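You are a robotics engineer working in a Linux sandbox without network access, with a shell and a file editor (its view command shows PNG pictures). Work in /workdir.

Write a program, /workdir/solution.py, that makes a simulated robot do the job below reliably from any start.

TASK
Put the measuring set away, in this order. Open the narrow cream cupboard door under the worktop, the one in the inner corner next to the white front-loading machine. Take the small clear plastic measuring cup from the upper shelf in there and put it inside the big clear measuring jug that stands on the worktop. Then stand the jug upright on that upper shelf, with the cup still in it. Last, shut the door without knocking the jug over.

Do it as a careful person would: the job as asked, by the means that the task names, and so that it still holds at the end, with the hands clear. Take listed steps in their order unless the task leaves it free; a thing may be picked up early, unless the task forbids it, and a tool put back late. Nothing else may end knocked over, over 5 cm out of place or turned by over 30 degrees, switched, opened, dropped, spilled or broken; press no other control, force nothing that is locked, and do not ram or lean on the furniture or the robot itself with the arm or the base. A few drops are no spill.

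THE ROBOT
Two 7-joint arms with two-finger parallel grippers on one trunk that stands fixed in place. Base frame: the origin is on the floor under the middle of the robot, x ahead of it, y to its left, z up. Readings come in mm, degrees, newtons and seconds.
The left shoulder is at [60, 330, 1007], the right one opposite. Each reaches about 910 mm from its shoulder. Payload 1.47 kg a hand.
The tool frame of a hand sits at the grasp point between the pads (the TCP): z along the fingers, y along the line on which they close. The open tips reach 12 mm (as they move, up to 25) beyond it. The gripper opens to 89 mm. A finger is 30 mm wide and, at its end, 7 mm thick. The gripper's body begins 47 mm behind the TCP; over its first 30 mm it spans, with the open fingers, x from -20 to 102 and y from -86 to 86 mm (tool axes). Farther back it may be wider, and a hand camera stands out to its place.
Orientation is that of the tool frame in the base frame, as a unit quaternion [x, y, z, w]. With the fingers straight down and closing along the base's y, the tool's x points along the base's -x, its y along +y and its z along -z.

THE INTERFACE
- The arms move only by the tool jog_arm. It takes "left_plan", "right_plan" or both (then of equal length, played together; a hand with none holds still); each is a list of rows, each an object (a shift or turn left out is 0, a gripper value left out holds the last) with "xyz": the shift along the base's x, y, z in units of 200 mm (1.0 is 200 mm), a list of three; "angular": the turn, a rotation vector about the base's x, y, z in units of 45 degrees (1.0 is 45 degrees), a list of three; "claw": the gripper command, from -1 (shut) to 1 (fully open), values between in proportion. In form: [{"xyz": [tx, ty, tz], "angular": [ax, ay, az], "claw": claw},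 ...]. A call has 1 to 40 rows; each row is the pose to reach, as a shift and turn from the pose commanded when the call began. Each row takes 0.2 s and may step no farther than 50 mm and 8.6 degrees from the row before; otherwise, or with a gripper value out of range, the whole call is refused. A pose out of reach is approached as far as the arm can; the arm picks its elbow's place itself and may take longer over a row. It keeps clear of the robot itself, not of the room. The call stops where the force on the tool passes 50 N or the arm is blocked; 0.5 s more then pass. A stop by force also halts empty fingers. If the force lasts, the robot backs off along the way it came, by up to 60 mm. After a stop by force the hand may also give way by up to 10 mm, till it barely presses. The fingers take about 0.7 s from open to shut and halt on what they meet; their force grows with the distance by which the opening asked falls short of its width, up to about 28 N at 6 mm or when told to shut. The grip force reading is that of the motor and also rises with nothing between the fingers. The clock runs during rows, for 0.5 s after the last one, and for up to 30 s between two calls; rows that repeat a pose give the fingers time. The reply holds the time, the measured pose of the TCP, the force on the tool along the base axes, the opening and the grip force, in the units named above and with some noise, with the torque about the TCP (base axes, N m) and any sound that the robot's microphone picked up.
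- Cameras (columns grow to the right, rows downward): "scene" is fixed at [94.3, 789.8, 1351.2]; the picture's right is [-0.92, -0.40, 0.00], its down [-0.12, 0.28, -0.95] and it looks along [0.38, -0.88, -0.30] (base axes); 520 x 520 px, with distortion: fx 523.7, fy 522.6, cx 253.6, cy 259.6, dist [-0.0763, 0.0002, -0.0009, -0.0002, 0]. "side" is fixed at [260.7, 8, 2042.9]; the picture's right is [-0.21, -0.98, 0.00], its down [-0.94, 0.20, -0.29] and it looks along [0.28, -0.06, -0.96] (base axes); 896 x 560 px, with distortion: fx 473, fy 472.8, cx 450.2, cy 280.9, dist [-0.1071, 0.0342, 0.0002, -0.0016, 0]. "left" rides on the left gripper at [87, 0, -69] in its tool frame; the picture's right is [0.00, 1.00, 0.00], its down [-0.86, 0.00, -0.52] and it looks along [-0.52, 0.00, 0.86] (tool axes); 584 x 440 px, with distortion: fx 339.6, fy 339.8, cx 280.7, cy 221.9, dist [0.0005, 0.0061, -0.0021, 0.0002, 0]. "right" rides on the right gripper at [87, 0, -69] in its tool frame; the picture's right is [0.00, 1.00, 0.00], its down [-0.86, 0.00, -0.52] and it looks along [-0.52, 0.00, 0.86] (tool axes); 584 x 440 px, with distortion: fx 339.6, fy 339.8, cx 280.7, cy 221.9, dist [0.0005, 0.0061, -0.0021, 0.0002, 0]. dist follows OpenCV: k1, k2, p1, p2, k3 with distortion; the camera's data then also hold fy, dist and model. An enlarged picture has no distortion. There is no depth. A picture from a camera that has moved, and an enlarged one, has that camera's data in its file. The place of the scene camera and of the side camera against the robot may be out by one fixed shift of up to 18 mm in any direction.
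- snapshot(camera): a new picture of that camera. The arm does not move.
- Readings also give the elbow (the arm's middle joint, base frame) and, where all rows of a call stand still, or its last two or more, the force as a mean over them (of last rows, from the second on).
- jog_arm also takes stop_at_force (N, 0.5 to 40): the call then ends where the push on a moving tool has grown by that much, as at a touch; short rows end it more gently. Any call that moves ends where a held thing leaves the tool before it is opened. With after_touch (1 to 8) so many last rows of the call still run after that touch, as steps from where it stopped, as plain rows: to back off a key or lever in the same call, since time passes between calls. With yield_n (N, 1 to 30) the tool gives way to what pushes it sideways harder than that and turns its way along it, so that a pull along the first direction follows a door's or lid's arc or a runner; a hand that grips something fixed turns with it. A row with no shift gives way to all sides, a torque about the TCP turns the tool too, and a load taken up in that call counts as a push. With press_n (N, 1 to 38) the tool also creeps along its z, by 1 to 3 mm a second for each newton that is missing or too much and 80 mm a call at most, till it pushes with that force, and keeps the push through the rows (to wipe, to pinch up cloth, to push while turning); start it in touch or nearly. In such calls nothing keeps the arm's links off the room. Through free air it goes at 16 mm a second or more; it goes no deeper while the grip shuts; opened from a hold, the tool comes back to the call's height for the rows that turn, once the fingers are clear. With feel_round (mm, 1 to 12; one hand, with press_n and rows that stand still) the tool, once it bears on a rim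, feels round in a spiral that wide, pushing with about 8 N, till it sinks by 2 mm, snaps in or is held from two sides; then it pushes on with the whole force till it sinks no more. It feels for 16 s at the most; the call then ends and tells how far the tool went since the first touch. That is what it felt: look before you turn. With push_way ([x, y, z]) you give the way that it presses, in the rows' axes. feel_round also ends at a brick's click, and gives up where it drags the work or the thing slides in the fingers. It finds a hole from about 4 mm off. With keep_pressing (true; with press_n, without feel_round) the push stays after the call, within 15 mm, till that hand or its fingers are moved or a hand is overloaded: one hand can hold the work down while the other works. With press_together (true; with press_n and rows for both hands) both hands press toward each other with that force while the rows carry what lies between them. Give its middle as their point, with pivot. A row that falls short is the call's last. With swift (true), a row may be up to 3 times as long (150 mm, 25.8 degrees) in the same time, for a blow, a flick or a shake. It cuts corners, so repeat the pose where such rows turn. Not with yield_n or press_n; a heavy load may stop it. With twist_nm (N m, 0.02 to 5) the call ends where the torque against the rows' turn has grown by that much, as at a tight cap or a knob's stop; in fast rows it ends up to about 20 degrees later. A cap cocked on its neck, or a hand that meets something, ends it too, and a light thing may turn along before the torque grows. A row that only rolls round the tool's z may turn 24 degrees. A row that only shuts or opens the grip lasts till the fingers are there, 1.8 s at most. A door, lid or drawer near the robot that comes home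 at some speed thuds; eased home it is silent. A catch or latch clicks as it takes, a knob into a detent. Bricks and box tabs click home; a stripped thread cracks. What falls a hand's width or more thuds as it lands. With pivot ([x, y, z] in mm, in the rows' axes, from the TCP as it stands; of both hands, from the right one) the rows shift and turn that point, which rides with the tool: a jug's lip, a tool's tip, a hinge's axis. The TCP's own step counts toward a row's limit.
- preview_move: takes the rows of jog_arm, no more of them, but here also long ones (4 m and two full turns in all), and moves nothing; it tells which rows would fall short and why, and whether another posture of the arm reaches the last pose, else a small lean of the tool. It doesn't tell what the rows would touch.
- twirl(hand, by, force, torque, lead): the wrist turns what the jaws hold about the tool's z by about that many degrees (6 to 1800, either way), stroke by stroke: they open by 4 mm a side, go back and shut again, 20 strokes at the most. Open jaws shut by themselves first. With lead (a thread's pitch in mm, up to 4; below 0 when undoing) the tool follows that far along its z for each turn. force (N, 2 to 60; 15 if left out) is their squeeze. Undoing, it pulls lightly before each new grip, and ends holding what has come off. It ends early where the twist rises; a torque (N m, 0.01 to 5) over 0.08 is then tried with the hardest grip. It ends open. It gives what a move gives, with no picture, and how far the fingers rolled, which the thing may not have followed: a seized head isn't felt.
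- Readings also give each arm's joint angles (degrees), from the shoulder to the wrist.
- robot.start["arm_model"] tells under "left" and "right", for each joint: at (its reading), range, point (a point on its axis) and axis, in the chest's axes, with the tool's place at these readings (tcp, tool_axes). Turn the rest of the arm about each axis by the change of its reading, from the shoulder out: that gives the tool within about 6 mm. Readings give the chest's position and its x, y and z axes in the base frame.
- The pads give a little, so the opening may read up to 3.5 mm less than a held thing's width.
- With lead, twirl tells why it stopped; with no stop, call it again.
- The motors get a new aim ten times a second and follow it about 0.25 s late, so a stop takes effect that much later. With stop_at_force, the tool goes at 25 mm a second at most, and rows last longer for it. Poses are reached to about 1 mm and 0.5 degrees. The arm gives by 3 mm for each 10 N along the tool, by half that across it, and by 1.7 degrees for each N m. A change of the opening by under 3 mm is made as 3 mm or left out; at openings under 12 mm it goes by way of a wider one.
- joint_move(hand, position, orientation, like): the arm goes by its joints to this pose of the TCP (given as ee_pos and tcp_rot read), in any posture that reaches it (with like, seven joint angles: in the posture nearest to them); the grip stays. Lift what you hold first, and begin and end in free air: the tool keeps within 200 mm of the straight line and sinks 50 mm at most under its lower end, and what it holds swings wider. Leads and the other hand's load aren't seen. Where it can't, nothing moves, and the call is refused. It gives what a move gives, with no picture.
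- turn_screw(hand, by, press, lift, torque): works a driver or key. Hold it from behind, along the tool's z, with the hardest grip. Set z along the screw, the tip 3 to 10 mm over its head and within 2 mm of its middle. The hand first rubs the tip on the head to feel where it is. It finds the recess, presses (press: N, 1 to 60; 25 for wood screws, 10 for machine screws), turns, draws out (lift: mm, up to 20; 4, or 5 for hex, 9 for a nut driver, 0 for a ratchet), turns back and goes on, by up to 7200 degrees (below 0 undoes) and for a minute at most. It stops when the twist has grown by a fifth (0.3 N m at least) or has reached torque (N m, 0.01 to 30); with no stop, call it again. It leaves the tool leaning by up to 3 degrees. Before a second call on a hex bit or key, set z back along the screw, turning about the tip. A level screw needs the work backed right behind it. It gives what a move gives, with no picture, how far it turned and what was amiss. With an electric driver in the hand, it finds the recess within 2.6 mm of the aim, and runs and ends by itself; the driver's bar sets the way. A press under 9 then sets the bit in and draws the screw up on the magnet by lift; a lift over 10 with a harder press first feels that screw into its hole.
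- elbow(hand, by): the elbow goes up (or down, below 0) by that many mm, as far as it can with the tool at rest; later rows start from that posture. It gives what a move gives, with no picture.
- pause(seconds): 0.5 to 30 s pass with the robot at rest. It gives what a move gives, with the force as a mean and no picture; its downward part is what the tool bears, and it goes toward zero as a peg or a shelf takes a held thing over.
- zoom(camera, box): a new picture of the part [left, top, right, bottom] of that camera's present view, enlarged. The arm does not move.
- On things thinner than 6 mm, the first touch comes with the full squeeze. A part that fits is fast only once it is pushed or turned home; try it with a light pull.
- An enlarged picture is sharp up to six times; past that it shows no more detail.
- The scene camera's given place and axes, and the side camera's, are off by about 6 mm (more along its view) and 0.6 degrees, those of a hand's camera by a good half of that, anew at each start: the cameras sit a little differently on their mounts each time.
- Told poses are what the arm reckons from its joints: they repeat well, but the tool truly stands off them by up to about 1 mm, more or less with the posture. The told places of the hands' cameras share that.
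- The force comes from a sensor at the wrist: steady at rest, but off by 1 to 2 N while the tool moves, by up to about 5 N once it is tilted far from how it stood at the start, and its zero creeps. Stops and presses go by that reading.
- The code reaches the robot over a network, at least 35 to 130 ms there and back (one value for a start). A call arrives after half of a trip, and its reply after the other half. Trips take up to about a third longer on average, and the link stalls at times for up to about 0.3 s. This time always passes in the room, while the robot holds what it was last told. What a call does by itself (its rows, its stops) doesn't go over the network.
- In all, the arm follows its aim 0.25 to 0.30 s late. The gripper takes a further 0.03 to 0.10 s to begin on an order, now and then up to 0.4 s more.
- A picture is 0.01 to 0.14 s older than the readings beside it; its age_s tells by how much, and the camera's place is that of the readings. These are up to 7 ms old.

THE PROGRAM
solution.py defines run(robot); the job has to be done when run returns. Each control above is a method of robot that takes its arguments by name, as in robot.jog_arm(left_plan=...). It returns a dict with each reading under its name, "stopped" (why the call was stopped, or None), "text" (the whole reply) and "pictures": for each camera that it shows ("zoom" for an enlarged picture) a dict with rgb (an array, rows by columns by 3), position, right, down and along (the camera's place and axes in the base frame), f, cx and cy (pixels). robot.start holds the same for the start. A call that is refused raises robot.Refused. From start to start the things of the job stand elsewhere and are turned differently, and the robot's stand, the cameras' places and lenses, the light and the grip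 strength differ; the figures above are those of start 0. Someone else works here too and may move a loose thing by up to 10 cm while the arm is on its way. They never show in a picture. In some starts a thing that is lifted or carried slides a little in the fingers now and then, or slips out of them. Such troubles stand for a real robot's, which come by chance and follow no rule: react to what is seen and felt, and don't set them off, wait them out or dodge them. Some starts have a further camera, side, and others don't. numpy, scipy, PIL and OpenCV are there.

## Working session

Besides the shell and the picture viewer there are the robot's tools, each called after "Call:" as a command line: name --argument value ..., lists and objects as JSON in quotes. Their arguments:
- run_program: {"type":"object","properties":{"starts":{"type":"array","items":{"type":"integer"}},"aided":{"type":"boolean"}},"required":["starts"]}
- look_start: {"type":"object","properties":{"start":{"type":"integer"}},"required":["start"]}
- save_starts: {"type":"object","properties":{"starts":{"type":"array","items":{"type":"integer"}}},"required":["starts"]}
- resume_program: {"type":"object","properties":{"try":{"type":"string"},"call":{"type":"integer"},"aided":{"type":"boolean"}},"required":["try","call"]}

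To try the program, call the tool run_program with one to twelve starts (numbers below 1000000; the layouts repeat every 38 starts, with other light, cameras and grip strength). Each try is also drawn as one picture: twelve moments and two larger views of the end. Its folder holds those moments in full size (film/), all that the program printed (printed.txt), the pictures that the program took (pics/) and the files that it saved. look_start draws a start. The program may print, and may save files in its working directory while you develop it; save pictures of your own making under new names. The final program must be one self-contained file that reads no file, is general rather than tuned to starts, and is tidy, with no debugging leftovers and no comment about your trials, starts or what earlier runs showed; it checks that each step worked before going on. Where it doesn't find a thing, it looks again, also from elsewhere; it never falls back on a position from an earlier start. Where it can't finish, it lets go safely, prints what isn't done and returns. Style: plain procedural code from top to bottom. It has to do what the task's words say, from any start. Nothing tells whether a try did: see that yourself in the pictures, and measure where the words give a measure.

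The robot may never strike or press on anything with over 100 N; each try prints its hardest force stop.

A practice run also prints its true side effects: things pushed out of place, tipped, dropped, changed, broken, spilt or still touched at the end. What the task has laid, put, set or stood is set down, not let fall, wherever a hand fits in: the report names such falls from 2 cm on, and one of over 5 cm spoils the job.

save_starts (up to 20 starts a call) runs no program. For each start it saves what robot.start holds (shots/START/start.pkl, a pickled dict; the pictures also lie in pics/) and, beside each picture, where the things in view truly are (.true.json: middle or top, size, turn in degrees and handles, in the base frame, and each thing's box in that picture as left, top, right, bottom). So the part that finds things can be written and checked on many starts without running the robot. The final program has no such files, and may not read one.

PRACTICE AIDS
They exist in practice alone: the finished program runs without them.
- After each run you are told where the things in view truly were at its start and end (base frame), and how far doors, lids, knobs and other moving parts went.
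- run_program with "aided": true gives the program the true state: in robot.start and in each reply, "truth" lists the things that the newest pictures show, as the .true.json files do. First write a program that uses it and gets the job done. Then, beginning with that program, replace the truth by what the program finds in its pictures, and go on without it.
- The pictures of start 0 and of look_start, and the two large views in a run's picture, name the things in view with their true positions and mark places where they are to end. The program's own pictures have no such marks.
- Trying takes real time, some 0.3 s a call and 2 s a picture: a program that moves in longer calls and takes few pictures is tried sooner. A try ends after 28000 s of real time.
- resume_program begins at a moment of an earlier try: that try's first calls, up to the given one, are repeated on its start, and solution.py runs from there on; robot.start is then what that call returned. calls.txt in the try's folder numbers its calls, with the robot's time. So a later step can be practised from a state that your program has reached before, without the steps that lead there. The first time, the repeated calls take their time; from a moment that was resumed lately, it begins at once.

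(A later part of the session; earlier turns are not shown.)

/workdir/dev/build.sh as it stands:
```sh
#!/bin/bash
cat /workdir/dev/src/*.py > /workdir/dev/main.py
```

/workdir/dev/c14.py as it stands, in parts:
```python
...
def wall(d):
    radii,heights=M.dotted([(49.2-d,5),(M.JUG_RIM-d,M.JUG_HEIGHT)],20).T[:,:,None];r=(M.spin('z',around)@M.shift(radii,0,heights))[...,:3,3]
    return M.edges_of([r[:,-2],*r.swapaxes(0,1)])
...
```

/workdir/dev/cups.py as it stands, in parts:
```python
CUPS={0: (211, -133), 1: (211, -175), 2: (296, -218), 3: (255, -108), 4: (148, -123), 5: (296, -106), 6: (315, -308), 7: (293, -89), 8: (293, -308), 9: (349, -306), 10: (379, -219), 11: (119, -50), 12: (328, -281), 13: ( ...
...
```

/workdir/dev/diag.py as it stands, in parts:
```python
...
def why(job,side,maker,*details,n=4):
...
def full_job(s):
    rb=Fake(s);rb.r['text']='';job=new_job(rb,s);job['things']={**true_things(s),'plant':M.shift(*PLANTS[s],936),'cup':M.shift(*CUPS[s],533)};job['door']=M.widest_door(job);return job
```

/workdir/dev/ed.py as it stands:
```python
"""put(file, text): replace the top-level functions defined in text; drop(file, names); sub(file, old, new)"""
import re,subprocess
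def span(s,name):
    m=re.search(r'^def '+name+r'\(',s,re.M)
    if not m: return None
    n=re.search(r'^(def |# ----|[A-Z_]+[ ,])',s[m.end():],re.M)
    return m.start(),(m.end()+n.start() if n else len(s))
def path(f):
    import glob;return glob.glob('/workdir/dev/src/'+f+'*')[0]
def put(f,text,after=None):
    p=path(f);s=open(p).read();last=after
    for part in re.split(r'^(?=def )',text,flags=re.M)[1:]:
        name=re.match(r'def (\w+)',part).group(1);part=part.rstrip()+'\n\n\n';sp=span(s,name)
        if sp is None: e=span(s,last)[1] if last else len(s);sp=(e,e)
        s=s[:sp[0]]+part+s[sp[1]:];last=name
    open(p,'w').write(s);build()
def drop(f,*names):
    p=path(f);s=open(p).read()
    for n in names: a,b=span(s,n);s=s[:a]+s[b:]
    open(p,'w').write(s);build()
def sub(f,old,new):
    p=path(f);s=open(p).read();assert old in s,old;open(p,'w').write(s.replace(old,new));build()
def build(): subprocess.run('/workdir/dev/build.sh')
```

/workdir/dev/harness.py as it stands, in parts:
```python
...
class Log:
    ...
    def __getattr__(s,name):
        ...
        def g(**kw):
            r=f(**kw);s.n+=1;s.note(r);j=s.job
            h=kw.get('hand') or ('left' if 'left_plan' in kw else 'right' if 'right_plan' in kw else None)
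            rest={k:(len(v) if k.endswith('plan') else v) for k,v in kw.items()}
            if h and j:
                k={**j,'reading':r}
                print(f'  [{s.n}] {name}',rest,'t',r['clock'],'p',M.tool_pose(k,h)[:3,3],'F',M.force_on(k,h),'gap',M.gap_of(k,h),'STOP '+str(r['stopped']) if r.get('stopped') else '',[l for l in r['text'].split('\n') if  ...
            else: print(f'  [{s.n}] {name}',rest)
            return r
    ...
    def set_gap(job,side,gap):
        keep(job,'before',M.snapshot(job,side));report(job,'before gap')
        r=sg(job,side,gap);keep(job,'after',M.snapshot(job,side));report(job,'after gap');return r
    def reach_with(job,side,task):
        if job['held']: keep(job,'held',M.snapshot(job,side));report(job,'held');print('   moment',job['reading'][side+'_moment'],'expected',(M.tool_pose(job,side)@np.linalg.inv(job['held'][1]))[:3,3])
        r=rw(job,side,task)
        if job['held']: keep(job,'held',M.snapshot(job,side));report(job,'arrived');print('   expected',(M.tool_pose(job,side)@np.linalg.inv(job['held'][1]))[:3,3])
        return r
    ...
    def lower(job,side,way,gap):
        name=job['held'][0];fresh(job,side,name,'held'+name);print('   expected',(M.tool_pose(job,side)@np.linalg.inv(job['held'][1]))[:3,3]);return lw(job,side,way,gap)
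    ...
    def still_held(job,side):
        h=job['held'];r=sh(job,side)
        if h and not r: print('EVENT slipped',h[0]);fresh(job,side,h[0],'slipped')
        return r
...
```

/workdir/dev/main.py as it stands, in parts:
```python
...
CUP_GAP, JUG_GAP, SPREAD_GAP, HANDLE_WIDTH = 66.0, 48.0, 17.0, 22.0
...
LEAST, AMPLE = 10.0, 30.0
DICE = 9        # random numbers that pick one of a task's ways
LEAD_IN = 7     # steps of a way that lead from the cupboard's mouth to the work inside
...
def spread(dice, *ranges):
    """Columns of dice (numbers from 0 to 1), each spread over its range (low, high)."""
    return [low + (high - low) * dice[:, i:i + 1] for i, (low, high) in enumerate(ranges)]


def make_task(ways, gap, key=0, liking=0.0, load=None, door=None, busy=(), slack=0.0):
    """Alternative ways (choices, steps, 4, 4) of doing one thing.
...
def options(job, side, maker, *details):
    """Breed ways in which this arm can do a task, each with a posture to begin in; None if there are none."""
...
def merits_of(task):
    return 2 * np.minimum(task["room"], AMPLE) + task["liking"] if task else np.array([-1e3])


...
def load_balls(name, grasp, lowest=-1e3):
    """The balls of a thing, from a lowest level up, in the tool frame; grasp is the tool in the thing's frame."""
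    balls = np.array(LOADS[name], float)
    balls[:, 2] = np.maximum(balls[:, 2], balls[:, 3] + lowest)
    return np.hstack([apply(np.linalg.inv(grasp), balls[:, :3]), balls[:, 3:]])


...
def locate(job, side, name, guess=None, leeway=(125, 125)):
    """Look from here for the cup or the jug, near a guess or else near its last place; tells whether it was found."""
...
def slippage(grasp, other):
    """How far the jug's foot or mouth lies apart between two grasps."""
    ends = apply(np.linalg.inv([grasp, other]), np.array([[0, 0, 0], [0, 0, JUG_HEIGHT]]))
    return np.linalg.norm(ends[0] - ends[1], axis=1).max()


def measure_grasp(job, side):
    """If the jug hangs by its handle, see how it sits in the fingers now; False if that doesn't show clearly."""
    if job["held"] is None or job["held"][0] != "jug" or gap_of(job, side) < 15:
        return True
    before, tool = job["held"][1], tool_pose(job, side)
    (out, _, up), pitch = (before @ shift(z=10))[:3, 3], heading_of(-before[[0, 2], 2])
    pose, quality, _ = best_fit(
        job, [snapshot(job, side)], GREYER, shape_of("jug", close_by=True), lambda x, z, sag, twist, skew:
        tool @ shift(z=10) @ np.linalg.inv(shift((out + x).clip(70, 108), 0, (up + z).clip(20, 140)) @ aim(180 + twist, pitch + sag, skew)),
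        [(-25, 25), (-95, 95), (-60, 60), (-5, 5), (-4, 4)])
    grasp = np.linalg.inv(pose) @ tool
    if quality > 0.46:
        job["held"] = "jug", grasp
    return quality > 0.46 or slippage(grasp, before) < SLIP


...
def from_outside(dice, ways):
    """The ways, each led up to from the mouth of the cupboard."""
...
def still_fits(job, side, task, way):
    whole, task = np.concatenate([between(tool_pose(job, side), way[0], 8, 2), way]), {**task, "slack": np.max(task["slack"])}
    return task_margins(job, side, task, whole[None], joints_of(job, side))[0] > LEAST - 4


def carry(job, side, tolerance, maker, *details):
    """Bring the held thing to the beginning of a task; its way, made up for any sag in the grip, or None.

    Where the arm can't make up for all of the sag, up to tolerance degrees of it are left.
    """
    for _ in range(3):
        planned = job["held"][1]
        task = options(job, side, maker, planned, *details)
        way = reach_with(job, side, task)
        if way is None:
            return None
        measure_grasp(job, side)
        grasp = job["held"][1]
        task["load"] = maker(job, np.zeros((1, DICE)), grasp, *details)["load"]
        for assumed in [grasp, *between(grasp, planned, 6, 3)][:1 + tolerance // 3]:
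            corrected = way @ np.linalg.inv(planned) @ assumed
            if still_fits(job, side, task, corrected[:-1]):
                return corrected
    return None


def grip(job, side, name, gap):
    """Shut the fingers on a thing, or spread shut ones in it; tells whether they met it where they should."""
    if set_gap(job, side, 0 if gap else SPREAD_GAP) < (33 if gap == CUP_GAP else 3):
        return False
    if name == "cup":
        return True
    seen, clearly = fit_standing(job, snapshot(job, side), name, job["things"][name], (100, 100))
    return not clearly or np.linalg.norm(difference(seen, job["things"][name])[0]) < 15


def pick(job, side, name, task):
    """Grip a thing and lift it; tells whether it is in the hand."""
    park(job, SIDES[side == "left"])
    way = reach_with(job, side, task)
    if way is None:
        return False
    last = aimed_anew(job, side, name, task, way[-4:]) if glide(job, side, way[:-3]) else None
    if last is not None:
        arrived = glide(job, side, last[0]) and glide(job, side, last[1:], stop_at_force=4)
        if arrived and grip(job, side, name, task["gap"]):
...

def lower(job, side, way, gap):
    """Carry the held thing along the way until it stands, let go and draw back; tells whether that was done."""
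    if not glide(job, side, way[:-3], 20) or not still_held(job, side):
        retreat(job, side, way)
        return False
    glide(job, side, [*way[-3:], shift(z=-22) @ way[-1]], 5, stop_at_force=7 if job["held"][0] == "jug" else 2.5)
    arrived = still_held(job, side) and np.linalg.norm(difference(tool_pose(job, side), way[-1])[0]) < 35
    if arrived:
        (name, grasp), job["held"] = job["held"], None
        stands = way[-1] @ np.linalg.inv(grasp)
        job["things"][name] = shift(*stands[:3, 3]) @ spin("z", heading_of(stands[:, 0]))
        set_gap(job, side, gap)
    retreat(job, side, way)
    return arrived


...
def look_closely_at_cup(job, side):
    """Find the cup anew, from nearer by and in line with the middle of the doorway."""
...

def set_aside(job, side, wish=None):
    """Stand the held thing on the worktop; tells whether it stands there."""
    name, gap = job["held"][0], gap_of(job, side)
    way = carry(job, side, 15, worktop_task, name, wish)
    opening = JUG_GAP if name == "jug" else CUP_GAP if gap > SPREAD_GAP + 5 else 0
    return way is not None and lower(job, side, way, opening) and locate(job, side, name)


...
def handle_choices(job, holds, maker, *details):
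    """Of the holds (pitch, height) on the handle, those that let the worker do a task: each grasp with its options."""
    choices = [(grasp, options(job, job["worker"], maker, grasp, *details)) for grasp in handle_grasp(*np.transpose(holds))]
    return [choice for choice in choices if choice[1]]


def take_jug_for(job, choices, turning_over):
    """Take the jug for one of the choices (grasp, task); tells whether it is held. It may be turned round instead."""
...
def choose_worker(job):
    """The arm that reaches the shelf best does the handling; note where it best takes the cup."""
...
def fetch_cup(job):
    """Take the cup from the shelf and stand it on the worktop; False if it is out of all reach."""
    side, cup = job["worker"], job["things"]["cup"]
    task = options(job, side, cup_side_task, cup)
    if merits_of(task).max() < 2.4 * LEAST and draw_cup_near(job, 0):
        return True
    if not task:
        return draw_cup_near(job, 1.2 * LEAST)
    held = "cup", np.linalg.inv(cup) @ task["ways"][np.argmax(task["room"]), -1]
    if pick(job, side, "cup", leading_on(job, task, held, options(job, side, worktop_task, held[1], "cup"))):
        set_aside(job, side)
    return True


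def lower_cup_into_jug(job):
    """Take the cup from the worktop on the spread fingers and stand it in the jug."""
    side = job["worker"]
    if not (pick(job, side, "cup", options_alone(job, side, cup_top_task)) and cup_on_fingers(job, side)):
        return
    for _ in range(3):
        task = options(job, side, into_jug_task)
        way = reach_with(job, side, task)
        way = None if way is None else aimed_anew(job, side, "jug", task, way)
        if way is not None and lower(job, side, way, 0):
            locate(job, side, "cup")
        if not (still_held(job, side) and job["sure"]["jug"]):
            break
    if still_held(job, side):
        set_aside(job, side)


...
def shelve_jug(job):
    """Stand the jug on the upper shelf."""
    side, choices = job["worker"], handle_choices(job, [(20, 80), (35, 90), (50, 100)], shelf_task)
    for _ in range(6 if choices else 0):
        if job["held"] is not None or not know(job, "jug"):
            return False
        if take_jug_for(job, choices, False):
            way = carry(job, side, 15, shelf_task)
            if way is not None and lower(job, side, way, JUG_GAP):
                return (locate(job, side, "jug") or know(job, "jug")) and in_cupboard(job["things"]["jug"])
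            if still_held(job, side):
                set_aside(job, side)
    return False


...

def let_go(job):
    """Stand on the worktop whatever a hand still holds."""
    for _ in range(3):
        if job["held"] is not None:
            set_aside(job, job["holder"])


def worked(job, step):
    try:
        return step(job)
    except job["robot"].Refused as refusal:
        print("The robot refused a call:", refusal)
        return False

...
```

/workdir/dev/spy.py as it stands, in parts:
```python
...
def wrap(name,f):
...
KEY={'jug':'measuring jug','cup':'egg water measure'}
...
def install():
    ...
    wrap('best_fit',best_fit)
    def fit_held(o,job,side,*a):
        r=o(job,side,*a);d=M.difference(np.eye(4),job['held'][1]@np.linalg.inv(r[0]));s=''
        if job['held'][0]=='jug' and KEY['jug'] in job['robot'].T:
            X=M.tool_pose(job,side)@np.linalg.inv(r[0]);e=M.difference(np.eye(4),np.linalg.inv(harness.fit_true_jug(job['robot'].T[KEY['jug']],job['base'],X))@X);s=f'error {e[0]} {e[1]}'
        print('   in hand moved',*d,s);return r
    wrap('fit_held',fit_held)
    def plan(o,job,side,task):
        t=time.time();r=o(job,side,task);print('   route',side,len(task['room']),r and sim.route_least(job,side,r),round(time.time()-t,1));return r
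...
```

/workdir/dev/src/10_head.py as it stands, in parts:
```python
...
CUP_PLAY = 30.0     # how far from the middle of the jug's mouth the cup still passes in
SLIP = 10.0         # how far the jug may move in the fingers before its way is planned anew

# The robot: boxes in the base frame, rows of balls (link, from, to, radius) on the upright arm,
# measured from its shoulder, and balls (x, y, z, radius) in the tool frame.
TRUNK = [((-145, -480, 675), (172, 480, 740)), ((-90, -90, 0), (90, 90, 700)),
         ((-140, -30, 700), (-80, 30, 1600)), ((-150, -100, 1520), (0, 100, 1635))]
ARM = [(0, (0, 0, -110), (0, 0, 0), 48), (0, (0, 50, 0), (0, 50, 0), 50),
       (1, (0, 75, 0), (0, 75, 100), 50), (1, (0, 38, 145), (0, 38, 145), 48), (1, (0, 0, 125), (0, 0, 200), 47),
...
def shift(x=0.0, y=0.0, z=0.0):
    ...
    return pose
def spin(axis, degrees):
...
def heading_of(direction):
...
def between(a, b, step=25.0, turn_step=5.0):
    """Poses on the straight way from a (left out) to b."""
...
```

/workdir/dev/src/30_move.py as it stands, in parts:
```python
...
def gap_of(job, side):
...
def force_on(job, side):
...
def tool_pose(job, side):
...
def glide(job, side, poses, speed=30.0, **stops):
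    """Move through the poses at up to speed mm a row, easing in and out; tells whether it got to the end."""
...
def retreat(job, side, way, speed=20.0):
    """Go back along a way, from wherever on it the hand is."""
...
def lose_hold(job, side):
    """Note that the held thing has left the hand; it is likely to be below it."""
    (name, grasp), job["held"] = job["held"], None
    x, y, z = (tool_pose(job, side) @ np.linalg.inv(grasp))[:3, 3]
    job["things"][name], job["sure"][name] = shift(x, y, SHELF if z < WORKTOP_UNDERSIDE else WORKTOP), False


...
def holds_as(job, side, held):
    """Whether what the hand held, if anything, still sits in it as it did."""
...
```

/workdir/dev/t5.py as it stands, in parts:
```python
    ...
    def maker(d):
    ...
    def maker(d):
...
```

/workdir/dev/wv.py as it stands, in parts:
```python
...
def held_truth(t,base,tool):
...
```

```bash
cd /workdir/dev; python - <<'E'
from ed import *
put('60','''
def handle_grasp(pitch, height, depth):
    """The tool in the jug's frame, gripping the handle from behind, depth mm beyond the TCP."""
    return shift(HANDLE[-1, 0] + 2, 0, height) @ aim(180, pitch) @ shift(z=-depth)

def cover_task(job, dice, grasp, slack):
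    """Lower the held jug, mouth down, over the cup, draw the cup to the handy spot in it and lift it off.

    Over a cup that stands against a wall, the rim comes down at a steep slant and so wedges it off the wall.
    """
    cup, goal, walls = job["things"]["cup"][:3, 3], job["handy spot"][:3, 3], WALLS + [JUG_RIM + 2, -JUG_RIM - 2]
    aside = abs(cup[1] - cup[1].clip(*walls))
    wedging = aside > CUP_PLAY
    yaw, last_yaw, high_tilt, low_tilt, short = spread(
        dice, (-30, 50), (-30, 55), (38, 48) if wedging else (-25, 20), (-5, 25), (0, max(CUP_PLAY ** 2 - aside ** 2, 0) ** 0.5))
    toward = (goal - cup) / np.linalg.norm(goal - cup)
    part = np.concatenate([np.zeros(3), np.linspace(0, 1, 8), np.ones(3)])
    places = cup + part[:, None] * (goal - cup) + np.array([0] * 4 + [40] * 7 + [22] * 3)[:, None] * toward
    height = np.array([90, 55, 24] + [16] * 9 + [52, 92])
    tilt = np.where(np.arange(14) < 3, high_tilt, low_tilt) if wedging else low_tilt + (high_tilt - low_tilt) * (height - 16) / 76
    ahead = JUG_RIM * np.cos(np.radians(tilt)) if wedging else JUG_RIM - (short + (90 - height) ** 2 / 550) * (part == 0)
    mouths = (shift(*places.T) @ spin("z", yaw + part * (last_yaw - yaw))
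              @ shift(ahead, 0, height) @ spin("y", tilt) @ shift(-JUG_RIM))
    hold = spin("y", 180) @ shift(z=-JUG_HEIGHT) @ grasp
    mouths = from_outside(dice, mouths @ hold) @ np.linalg.inv(hold)
    spare = np.minimum(np.linalg.norm(mouths[..., :2, 3] - mouths[:, LEAD_IN + 1, None, :2, 3], axis=-1) / 6, 20)
    mouths[..., 1, 3] = mouths[..., 1, 3].clip(walls[0] + spare, walls[1] - spare)
    liking = -(np.abs(last_yaw - yaw) + 2 * np.abs(yaw * 4 if wedging else high_tilt - 5) + np.abs(low_tilt - 8)) / 10
    deepest = np.abs(np.arange(mouths.shape[1]) - LEAD_IN - 1.5) < 3
    return make_task(mouths @ hold, HANDLE_WIDTH, LEAD_IN + 3, liking - short ** 2 / 25,
                     load_balls("jug", grasp) - [0, 0, 0, 16], busy=("cup", "jug"), slack=slack * deepest)
''')
E
cat > h3.py <<'E'
import os
os.environ['OMP_NUM_THREADS']='1'
from diag import *
import sys
for s in map(int,sys.argv[2:]):
    job=full_job(s);job['sure']={};M.choose_worker(job);h=job['worker'];print(s,CUPS[s],h,'shoulder',job['arms'][h]['points'][0].round())
    for hold in eval(sys.argv[1]):
        sl={9:25,19:12}.get(s,0)
        t=[M.options(job,h,M.cover_task,M.handle_grasp(*hold),sl) for _ in range(2)];w=M.options(job,h,M.worktop_task,M.handle_grasp(*hold),'jug')
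        print(hold,[x and round(x['room'].max()-sl) for x in t],'worktop',w and round(w['room'].max()),flush=True)
E
(python h3.py '[(-15,44,10),(-15,44,16),(-25,42,15),(-35,40,15)]' 9 2 > o1.txt &); python h3.py '[(10,65,10),(-6,55,10)]' 32;  python h3.py '[(-15,44,10),(-15,44,16),(-25,42,15),(-35,40,15)]' 19; sleep 45; cat o1.txt
```

```text
32 (281, -328) right shoulder [-229. -717. 1007.]
(10, 65, 10) [None, None] worktop 30
(-6, 55, 10) [None, None] worktop 30
19 (388, -310) right shoulder [-279. -816. 1007.]
(-15, 44, 10) [0, 0] worktop 30
(-15, 44, 16) [4, 5] worktop 30
(-25, 42, 15) [6, 6] worktop 30
(-35, 40, 15) [None, None] worktop 30
9 (349, -306) right shoulder [-229. -916. 1007.]
(-15, 44, 10) [None, None] worktop 30
(-15, 44, 16) [-10, -10] worktop 30
(-25, 42, 15) [-13, -13] worktop 30
(-35, 40, 15) [None, None] worktop 30
2 (296, -218) right shoulder [-429. -817. 1007.]
(-15, 44, 10) [18, 18] worktop 30
(-15, 44, 16) [25, 26] worktop 30
(-25, 42, 15) [20, 21] worktop 30
(-35, 40, 15) [None, None] worktop 30
```

```bash
cd /workdir/dev; python - <<'E'
from ed import *
sub('60','(38, 48) if wedging','(28, 45) if wedging')
sub('60','[90, 55, 24]','[90, 48, 26]')
sub('60','np.where(np.arange(14) < 3, high_tilt, low_tilt)','np.where((16 < height) & (height < 50), high_tilt, low_tilt)')
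sub('60','2 * np.abs(yaw * 4 if wedging else high_tilt - 5) + np.abs(low_tilt - 8)) / 10','''np.abs(low_tilt - 8)) / 10
    liking += 2 * high_tilt - np.abs(yaw) if wedging else -np.abs(high_tilt - 5) / 5 - short ** 2 / 25''')
sub('60','liking - short ** 2 / 25,','liking,')
E
cat > h4.py <<'E'
import os
os.environ['OMP_NUM_THREADS']='1'
from diag import *
job=full_job(32);job['sure']={};M.choose_worker(job);h='right'
for hold in [(25,75,10),(10,65,10),(-6,55,10)]:
    g=M.handle_grasp(*hold);t=M.options(job,h,M.cover_task,g,0)
    if t:
        k=np.argmax(M.merits_of(t));X=t['ways'][k,8]@np.linalg.inv(g);print(hold,t['room'].max(),t['room'][k],'tilt',np.degrees(np.arccos(-X[2,2])),'yaw',M.heading_of(-X[:,0]))
    why(job,h,M.cover_task,g,0,n=1)
E
python h4.py
```

```text
(25, 75, 10) 25.4169921875 25.16202163696289 tilt 28.038104801418584 yaw -9.304292264281191
right 27 room=27@8 trunk=39@0 other=171@0 self1=290@20 self2=174@0 limit=28@18 ease=77@10 ball 27 p [213.0, -277.0, 675.0] z [0.98, -0.19, 0.03] [67, 104, -61, 86, -28, 42, -40]
(10, 65, 10) 21.144168853759766 21.144168853759766 tilt 30.214606880485125 yaw -3.051984318677566
right 25 room=25@8 trunk=58@0 other=190@0 self1=229@1 self2=109@17 limit=28@2 ease=26@10 ball 41 p [212.0, -285.0, 682.0] z [0.98, -0.06, -0.2] [-138, -101, 145, 55, 119, -53, 146]
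right -30 room=-114@8 trunk=63@18 other=206@0 self1=269@20 self2=173@20 limit=35@18 ease=-186@10 ball 37 p [190.0, -271.0, 660.0] z [0.96, -0.19, -0.22] [68, 84, -52, 103, -48, 29, -29]
```

```bash
cd /workdir/dev; python - <<'E'
from ed import *
sub('48','''    """If the jug hangs by its handle, see how it sits in the fingers now; False if that doesn't show clearly."""
    if job["held"] is None or job["held"][0] != "jug" or gap_of(job, side) < 15:
        return True
''','''    """If the jug hangs by its handle, see how it sits in the fingers now, and note whether that shows clearly."""
    if job["held"] is None or job["held"][0] != "jug" or gap_of(job, side) < 15:
        return
''')
sub('48','''    return quality > 0.46 or slippage''','''    job["sure"]["jug"] = quality > 0.46 or slippage''')
put('70','''
def carry(job, side, tolerance, maker, *details):
    """Bring the held thing to the beginning of a task; its way, made up for any sag in the grip, or None.

    Where the arm can't make up for all of the sag, up to tolerance degrees of it are left.
    """
    measure_grasp(job, side)
    for attempt in range(5):
        held = name, planned = job["held"]
        task = options(job, side, maker, planned, *details)
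        way = reach_with(job, side, task)
        if not still_held(job, side) or way is None and holds_as(job, side, held):
            break
        if way is not None and (job["sure"][name] or attempt > 1 and maker is worktop_task):
            grasp = job["held"][1]
            task["load"] = maker(job, np.zeros((1, DICE)), grasp, *details)["load"]
            for assumed in [grasp, *between(grasp, planned, 6, 3)][:1 + tolerance // 3]:
                corrected = way @ np.linalg.inv(planned) @ assumed
                if still_fits(job, side, task, corrected[:-1]):
                    return corrected
    return None

def cover_and_draw(job, side):
    """With the jug in the hand, cover the cup and draw it to the handy spot."""
    way = carry(job, side, 0, cover_task, 0)
    if way is None and still_held(job, side):
        way = carry(job, side, 0, cover_task, LEAST)
    if way is None:
        return
    job["sure"]["cup"] = False
    if (glide(job, side, way[:LEAD_IN + 1], 12, stop_at_force=8)
            and glide(job, side, way[LEAD_IN + 1:LEAD_IN + 4], 5, stop_at_force=5)):
        if not glide(job, side, way[LEAD_IN + 4:], 8, stop_at_force=8):
            glide(job, side, shift(z=70) @ tool_pose(job, side), 8, stop_at_force=8)
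        job["things"]["cup"] = job["handy spot"]
    else:
        retreat(job, side, way[:LEAD_IN + 4], 12)

def draw_cup_near(job, holds, slack):
    """Borrow the jug to draw the cup to where the fingers get round it; False if it doesn't reach in these holds."""
    side, choices = job["worker"], handle_choices(job, holds, cover_task, slack)
    if choices and look_closely_at_cup(job, side) and take_jug_for(job, choices, True):
        cover_and_draw(job, side)
        if still_held(job, side):
            set_aside(job, side)
    job["turning over"] = False
    return bool(choices)
''')
sub('70','draw_cup_near(job, 0):','draw_cup_near(job, DRAWING_HOLDS, -LEAST):')
sub('70','draw_cup_near(job, 1.2 * LEAST)','draw_cup_near(job, FINGERTIP_HOLDS, LEAST)')
sub('70','[(20, 80), (35, 90), (50, 100)]','SHELVING_HOLDS')
sub('70','Of the holds (pitch, height) on the handle,','Of the holds on the handle,')
sub('70','if not glide(job, side, way[:-3], 20) or','if not glide(job, side, way[:-3], 20, stop_at_force=8) or')
sub('10','''SLIP = 10.0         # how far the jug may move in the fingers before its way is planned anew
''','''SLIP = 10.0         # how far the jug may move in the fingers before its way is planned anew

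# Holds on the jug's handle: the tool's pitch, the height of the grip, and how far beyond the TCP the handle lies.
SHELVING_HOLDS = [(20, 80, 10), (35, 90, 10), (50, 100, 10)]
DRAWING_HOLDS = [(25, 75, 10), (10, 65, 10), (-6, 55, 10)]
FINGERTIP_HOLDS = [(15, 65, 14), (-15, 44, 16)]
''')
put('80','''
def let_go(job):
    """Stand on the worktop whatever a hand still holds, or at least lay it there."""
    side = job["holder"]
    for _ in range(2):
        if job["held"] is not None:
            set_aside(job, side)
    if job["held"] is not None and tool_pose(job, side)[0, 3] > 40:
        above = tool_pose(job, side)
        if not glide(job, side, shift(z=-200) @ above, 5, stop_at_force=7):
            set_gap(job, side, opening_for(job, side))
        glide(job, side, above, 12)
''')
put('70','''
def opening_for(job, side):
    """The gap at which the held thing comes free."""
    return JUG_GAP if job["held"][0] == "jug" else CUP_GAP if gap_of(job, side) > SPREAD_GAP + 5 else 0
''',after='pick')
put('70','''
def set_aside(job, side, wish=None):
    """Stand the held thing on the worktop; tells whether it stands there."""
    name = job["held"][0]
    way = carry(job, side, 15, worktop_task, name, wish)
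    return way is not None and lower(job, side, way) and locate(job, side, name)
''')
sub('70','def lower(job, side, way, gap):','def lower(job, side, way):')
sub('70','''        (name, grasp), job["held"] = job["held"], None
        stands''','''        set_gap(job, side, opening_for(job, side))
        (name, grasp), job["held"] = job["held"], None
        stands''')
sub('70','''heading_of(stands[:, 0]))
        set_gap(job, side, gap)
''','''heading_of(stands[:, 0]))
''')
sub('70','lower(job, side, way, 0)','lower(job, side, way)')
sub('70','lower(job, side, way, JUG_GAP)','lower(job, side, way)')
drop('30','force_on')
s=open('harness.py').read().replace("M.force_on(k,h)","k['base'][:3,:3]@r[h+'_force']");open('harness.py','w').write(s)
s=open('spy.py').read()
a=s.index("    def fit_held(o");b=s.index("    def plan(o")
s=s[:a]+'''    def measure(o,job,side):
        h=job['held'];n=job['robot'].n;o(job,side)
        if job['robot'].n>n:
            import wv;T=M.tool_pose(job,side);g=np.linalg.inv(wv.held_truth(job['robot'].T[KEY['jug']],job['base'],T))@T
            print(f"   GRASP[{n+1}] moved {M.slippage(h[1],job['held'][1]):.0f} error {M.slippage(g,job['held'][1]):.0f} sure {job['sure']['jug']} true pads {(g@M.shift(z=10))[:3,3]} pitch {M.heading_of(-g[[0,2],2]):.0f}")
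    wrap('measure_grasp',measure)
'''+s[b:]
open('spy.py','w').write(s)
E
cat digest.py; cat t20.py | head -50; df -h /workdir | tail -1
```

```text
"""digest.py RUNPREFIX: step sequence and anomalies of spy logs"""
import sys,glob,re,numpy as np
AB={'search':'S','restage_jug':'RJ','pick':'p','set_aside':'a','cover_and_draw':'COV','lower_cup_into_jug':'NEST','shelve_jug':'SHELF','shut_door':'SHUT','open_door':'OPEN','lose_hold':'LOST','let_go':'LETGO'}
def nums(s): return np.array(re.findall(r'-?\d+\.?\d*',s),float)
for pre in sys.argv[1:]:
  for d in sorted(glob.glob(f'/workdir/runs/{pre}*'),key=lambda d:int(d.split('start')[1])):
    L=open(d+'/printed.txt').read().split('\n');seq=[];odd=[]
    for l in L:
        w=l.split()
        if l.startswith('>>') and w[1] in AB: seq.append(AB[w[1]]+(w[3][0] if w[1]=='pick' else w[2][0] if w[1]=='search' else ''))
        if l.startswith('<<') and w[-1]=='False': seq.append('!'+w[1])
        m=re.match(r'\s+FIT\[(\d+)\] (\w+) (\w*) ?\[(.*?)\] yaw (\S+) tilt (\S+) q (\S+) share (\S+)(?: \| true \[(.*?)\] z (\S+) (?:yaw (\S+))? ?tilt (\S+))?',l)
        if m:
            n,who,name,p,yaw,tilt,q,sh,tp,tz,tyaw,tt=m.groups();q=float(q)
            if who=='fit_standing' and tp:
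                e=nums(p)[:2]-nums(tp);thr=.4 if name=='jug' else .26 if nums(p)[2]<800 else .48
                dy=(float(yaw)-float(tyaw)+180)%360-180 if tyaw else 0
                if np.linalg.norm(e)>10 or q*min(float(sh)/.7,1)**.5<thr*1.15 or abs(dy)>5 or float(tt)>3: odd.append(f'[{n}]{name}@{nums(p)[2]:.0f} e{np.round(e).astype(int)} dy{dy:.0f} q{q} s{sh} tt{tt}')
            if who=='fit_held' and q<(.46 if name=='jug' else .72): odd.append(f'[{n}]held {name} q{q}')
            if who=='refine_room' and (q<.8 or abs(nums(p)[1])>6): odd.append(f'refine {nums(p)[1]} q{q}')
            if who=='fit_room' and q<1: odd.append(f'room q{q}')
        if 'in hand moved' in l and 'error' in l:
            v=nums(l)
            if np.linalg.norm(v[6:9])>7 or np.linalg.norm(v[9:12])>4 or np.linalg.norm(v[3:6])>8: odd.append(f'sag {v[4]} err {v[6:]}')
        if 'route' in l and 'None' in l: odd.append('noroute')
        if 'sound' in l.lower() or 'CRASH' in l or 'Not done' in l or ('STOP' in l and 'as was asked' not in l): odd.append(l.strip()[:8]+'..'+l.strip()[-110:])
        if l.startswith('END'): seq.append(l[4:])
    print(d.split('/')[-1],' '.join(seq))
    if odd: print('     ',' | '.join(odd))
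"""offline flow test with a kinematic stand-in"""
from diag import *
import sys,io,contextlib
np.set_printoptions(precision=0,suppress=True,linewidth=200)
pr=M.plan_route
def plan(job,side,task):
    r=pr(job,side,task)
    if not r: print('X',end='')
    return r
M.plan_route=plan
def loc(job,side,name,*a): job['sure'][name]=True;return True
M.locate=loc
M.measure_grasp=lambda job,side:True
M.cup_on_fingers=lambda job,side:True
M.snapshot=lambda job,side:None
M.fit_standing=lambda job,v,n,g,l:(g,True)
hc=M.handle_choices
def h(job,holds,maker,*d):
    r=hc(job,holds,maker,*d);print(' '+maker.__name__[:5],[round(t['room'].max()) for g,t in r],end='');return r
M.handle_choices=h
pk=M.pick
def pick(job,side,name,task):
    job['robot'].width=42 if task and task['gap']==66 else 8;print('|'+side[0].upper()+name,'' if task else 'NOTASK',end='');return pk(job,side,name,task)
M.pick=pick
for s in [int(a) for a in sys.argv[1:]]:
    job=full_job(s%38);job['random']=np.random.default_rng(s);job['worker']=None;job['sure']={'cup':True,'jug':True};t=time.time();o=io.StringIO()
    with contextlib.redirect_stdout(o): ok=M.nest_cup(job) and M.shelve_jug(job)
    print(s,ok,round(job['robot'].r['clock']),round(time.time()-t),o.getvalue()[:260],flush=True)
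/dev/vda        252G  4.9G   77G   6% /
```

```bash
cd /workdir/dev; python - <<'E'
s=open('digest.py').read()
s=s.replace("""            if who=='fit_held' and q<(.46 if name=='jug' else .72): odd.append(f'[{n}]held {name} q{q}')
""","""            if who=='cup_on_fingers' and q<.72: odd.append(f'[{n}]held cup q{q}')
""")
a=s.index("        if 'in hand moved'");b=s.index("        if 'route' in l")
s=s[:a]+"""        if 'GRASP' in l and (float(w[2])>9 or float(w[4])>8 or w[6]=='False'): odd.append(f'G{w[0][5:]}m{w[2]} e{w[4]} q{q}'+' UNSURE'*(w[6]=='False'))
"""+s[b:]
s=s.replace("'sound' in l.lower()","'heard' in l.lower() and 'click' not in l")
open('digest.py','w').write(s)
E
timeout 560 python t20.py 4 70; cat ../solution.py
```

```text
4 True 142 38 |Rcup |Rcup  shelf [30, 30, 30]|Rjug 
70 True 280 77  cover [18]|Rjug |Rcup |Rcup  shelf [30, 30, 30]|Rjug 
import sys;sys.path.insert(0,'/workdir/dev')
import spy
def run(robot): spy.go(robot)
```

```bash
cd /workdir/dev; cat > h4.py <<'E'
import os,sys
os.environ['OMP_NUM_THREADS']='1'
from diag import *
job=full_job(32);job['random']=np.random.default_rng(int(sys.argv[1]));job['sure']={};M.choose_worker(job);h='right';print(job['worker'],job['handy spot'][:2,3])
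for hold in [(35,85,10),(25,75,10),(15,65,14),(10,65,10)]:
    g=M.handle_grasp(*hold);t=M.options(job,h,M.cover_task,g,0)
    if t:
        k=np.argmax(M.merits_of(t));X=t['ways'][k,8]@np.linalg.inv(g);print(hold,t['room'].max().round(),t['room'][k].round(),'tilt',np.degrees(np.arccos(-X[2,2])).round(),'yaw',M.heading_of(-X[:,0]).round())
    why(job,h,M.cover_task,g,0,n=1)
E
(python h4.py 70 > o1.txt &); python h4.py 108; sleep 15; cat o1.txt
```

```text
right [ 160. -240.]
(35, 85, 10) 11.0 11.0 tilt 35.0 yaw -4.0
right 11 room=11@12 trunk=54@0 other=149@0 self1=268@20 self2=150@0 limit=47@10 ease=79@9 ball 44 p [211.0, -283.0, 667.0] z [0.98, -0.08, 0.17] [-122, -96, 134, 83, -63, 58, -18]
(25, 75, 10) 26.0 26.0 tilt 28.0 yaw -10.0
right 27 room=28@8 trunk=31@0 other=149@0 self1=274@2 self2=165@0 limit=27@10 ease=77@10 ball 27 p [211.0, -277.0, 672.0] z [0.98, -0.17, 0.05] [-114, -103, 121, 85, -34, 43, -36]
(15, 65, 14) 24.0 24.0 tilt 33.0 yaw -3.0
right 26 room=26@8 trunk=47@18 other=192@0 self1=260@0 self2=106@0 limit=28@10 ease=26@10 ball 41 p [215.0, -285.0, 689.0] z [0.98, -0.06, -0.17] [45, 105, -45, 53, 132, -50, 141]
(10, 65, 10) 26.0 26.0 tilt 29.0 yaw -4.0
right 27 room=27@8 trunk=84@18 other=195@0 self1=261@0 self2=110@0 limit=29@10 ease=27@10 ball 41 p [214.0, -285.0, 684.0] z [0.97, -0.06, -0.21] [46, 104, -46, 53, 136, -48, 138]
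right [ 160. -240.]
(35, 85, 10) 11.0 10.0 tilt 35.0 yaw -3.0
right 11 room=11@13 trunk=14@0 other=190@0 self1=251@0 self2=164@17 limit=46@10 ease=66@17 ball 44 p [211.0, -280.0, 667.0] z [0.98, -0.12, 0.17] [58, 99, -48, 80, -56, 58, -23]
(25, 75, 10) 27.0 27.0 tilt 28.0 yaw -10.0
right 29 room=29@8 trunk=36@0 other=169@0 self1=303@1 self2=174@0 limit=30@10 ease=76@10 ball 27 p [212.0, -277.0, 674.0] z [0.98, -0.18, 0.03] [67, 104, -60, 85, -30, 42, -39]
right 4 room=4@8 trunk=24@18 other=170@0 self1=300@20 self2=172@0 limit=5@10 ease=76@10 ball 28 p [213.0, -270.0, 684.0] z [0.95, -0.27, -0.13] [72, 112, -71, 87, 10, 39, -69]
(10, 65, 10) 21.0 21.0 tilt 30.0 yaw -5.0
right 26 room=27@8 trunk=32@0 other=161@0 self1=242@0 self2=114@0 limit=31@10 ease=26@10 ball 41 p [215.0, -285.0, 685.0] z [0.97, -0.07, -0.22] [-136, -102, 139, 55, 129, -49, 141]
```

```bash
cd /workdir/dev; python - <<'E'
from ed import *
sub('10','FINGERTIP_HOLDS = [(15, 65, 14), (-15, 44, 16)]','FINGERTIP_HOLD = (-15, 44, 16)')
sub('70','FINGERTIP_HOLDS, LEAST)','DRAWING_HOLDS + [FINGERTIP_HOLD], LEAST)')
sub('70','DRAWING_HOLDS, -LEAST)','DRAWING_HOLDS, -LEAST / 2)')
E
```

```text
(no output)
```

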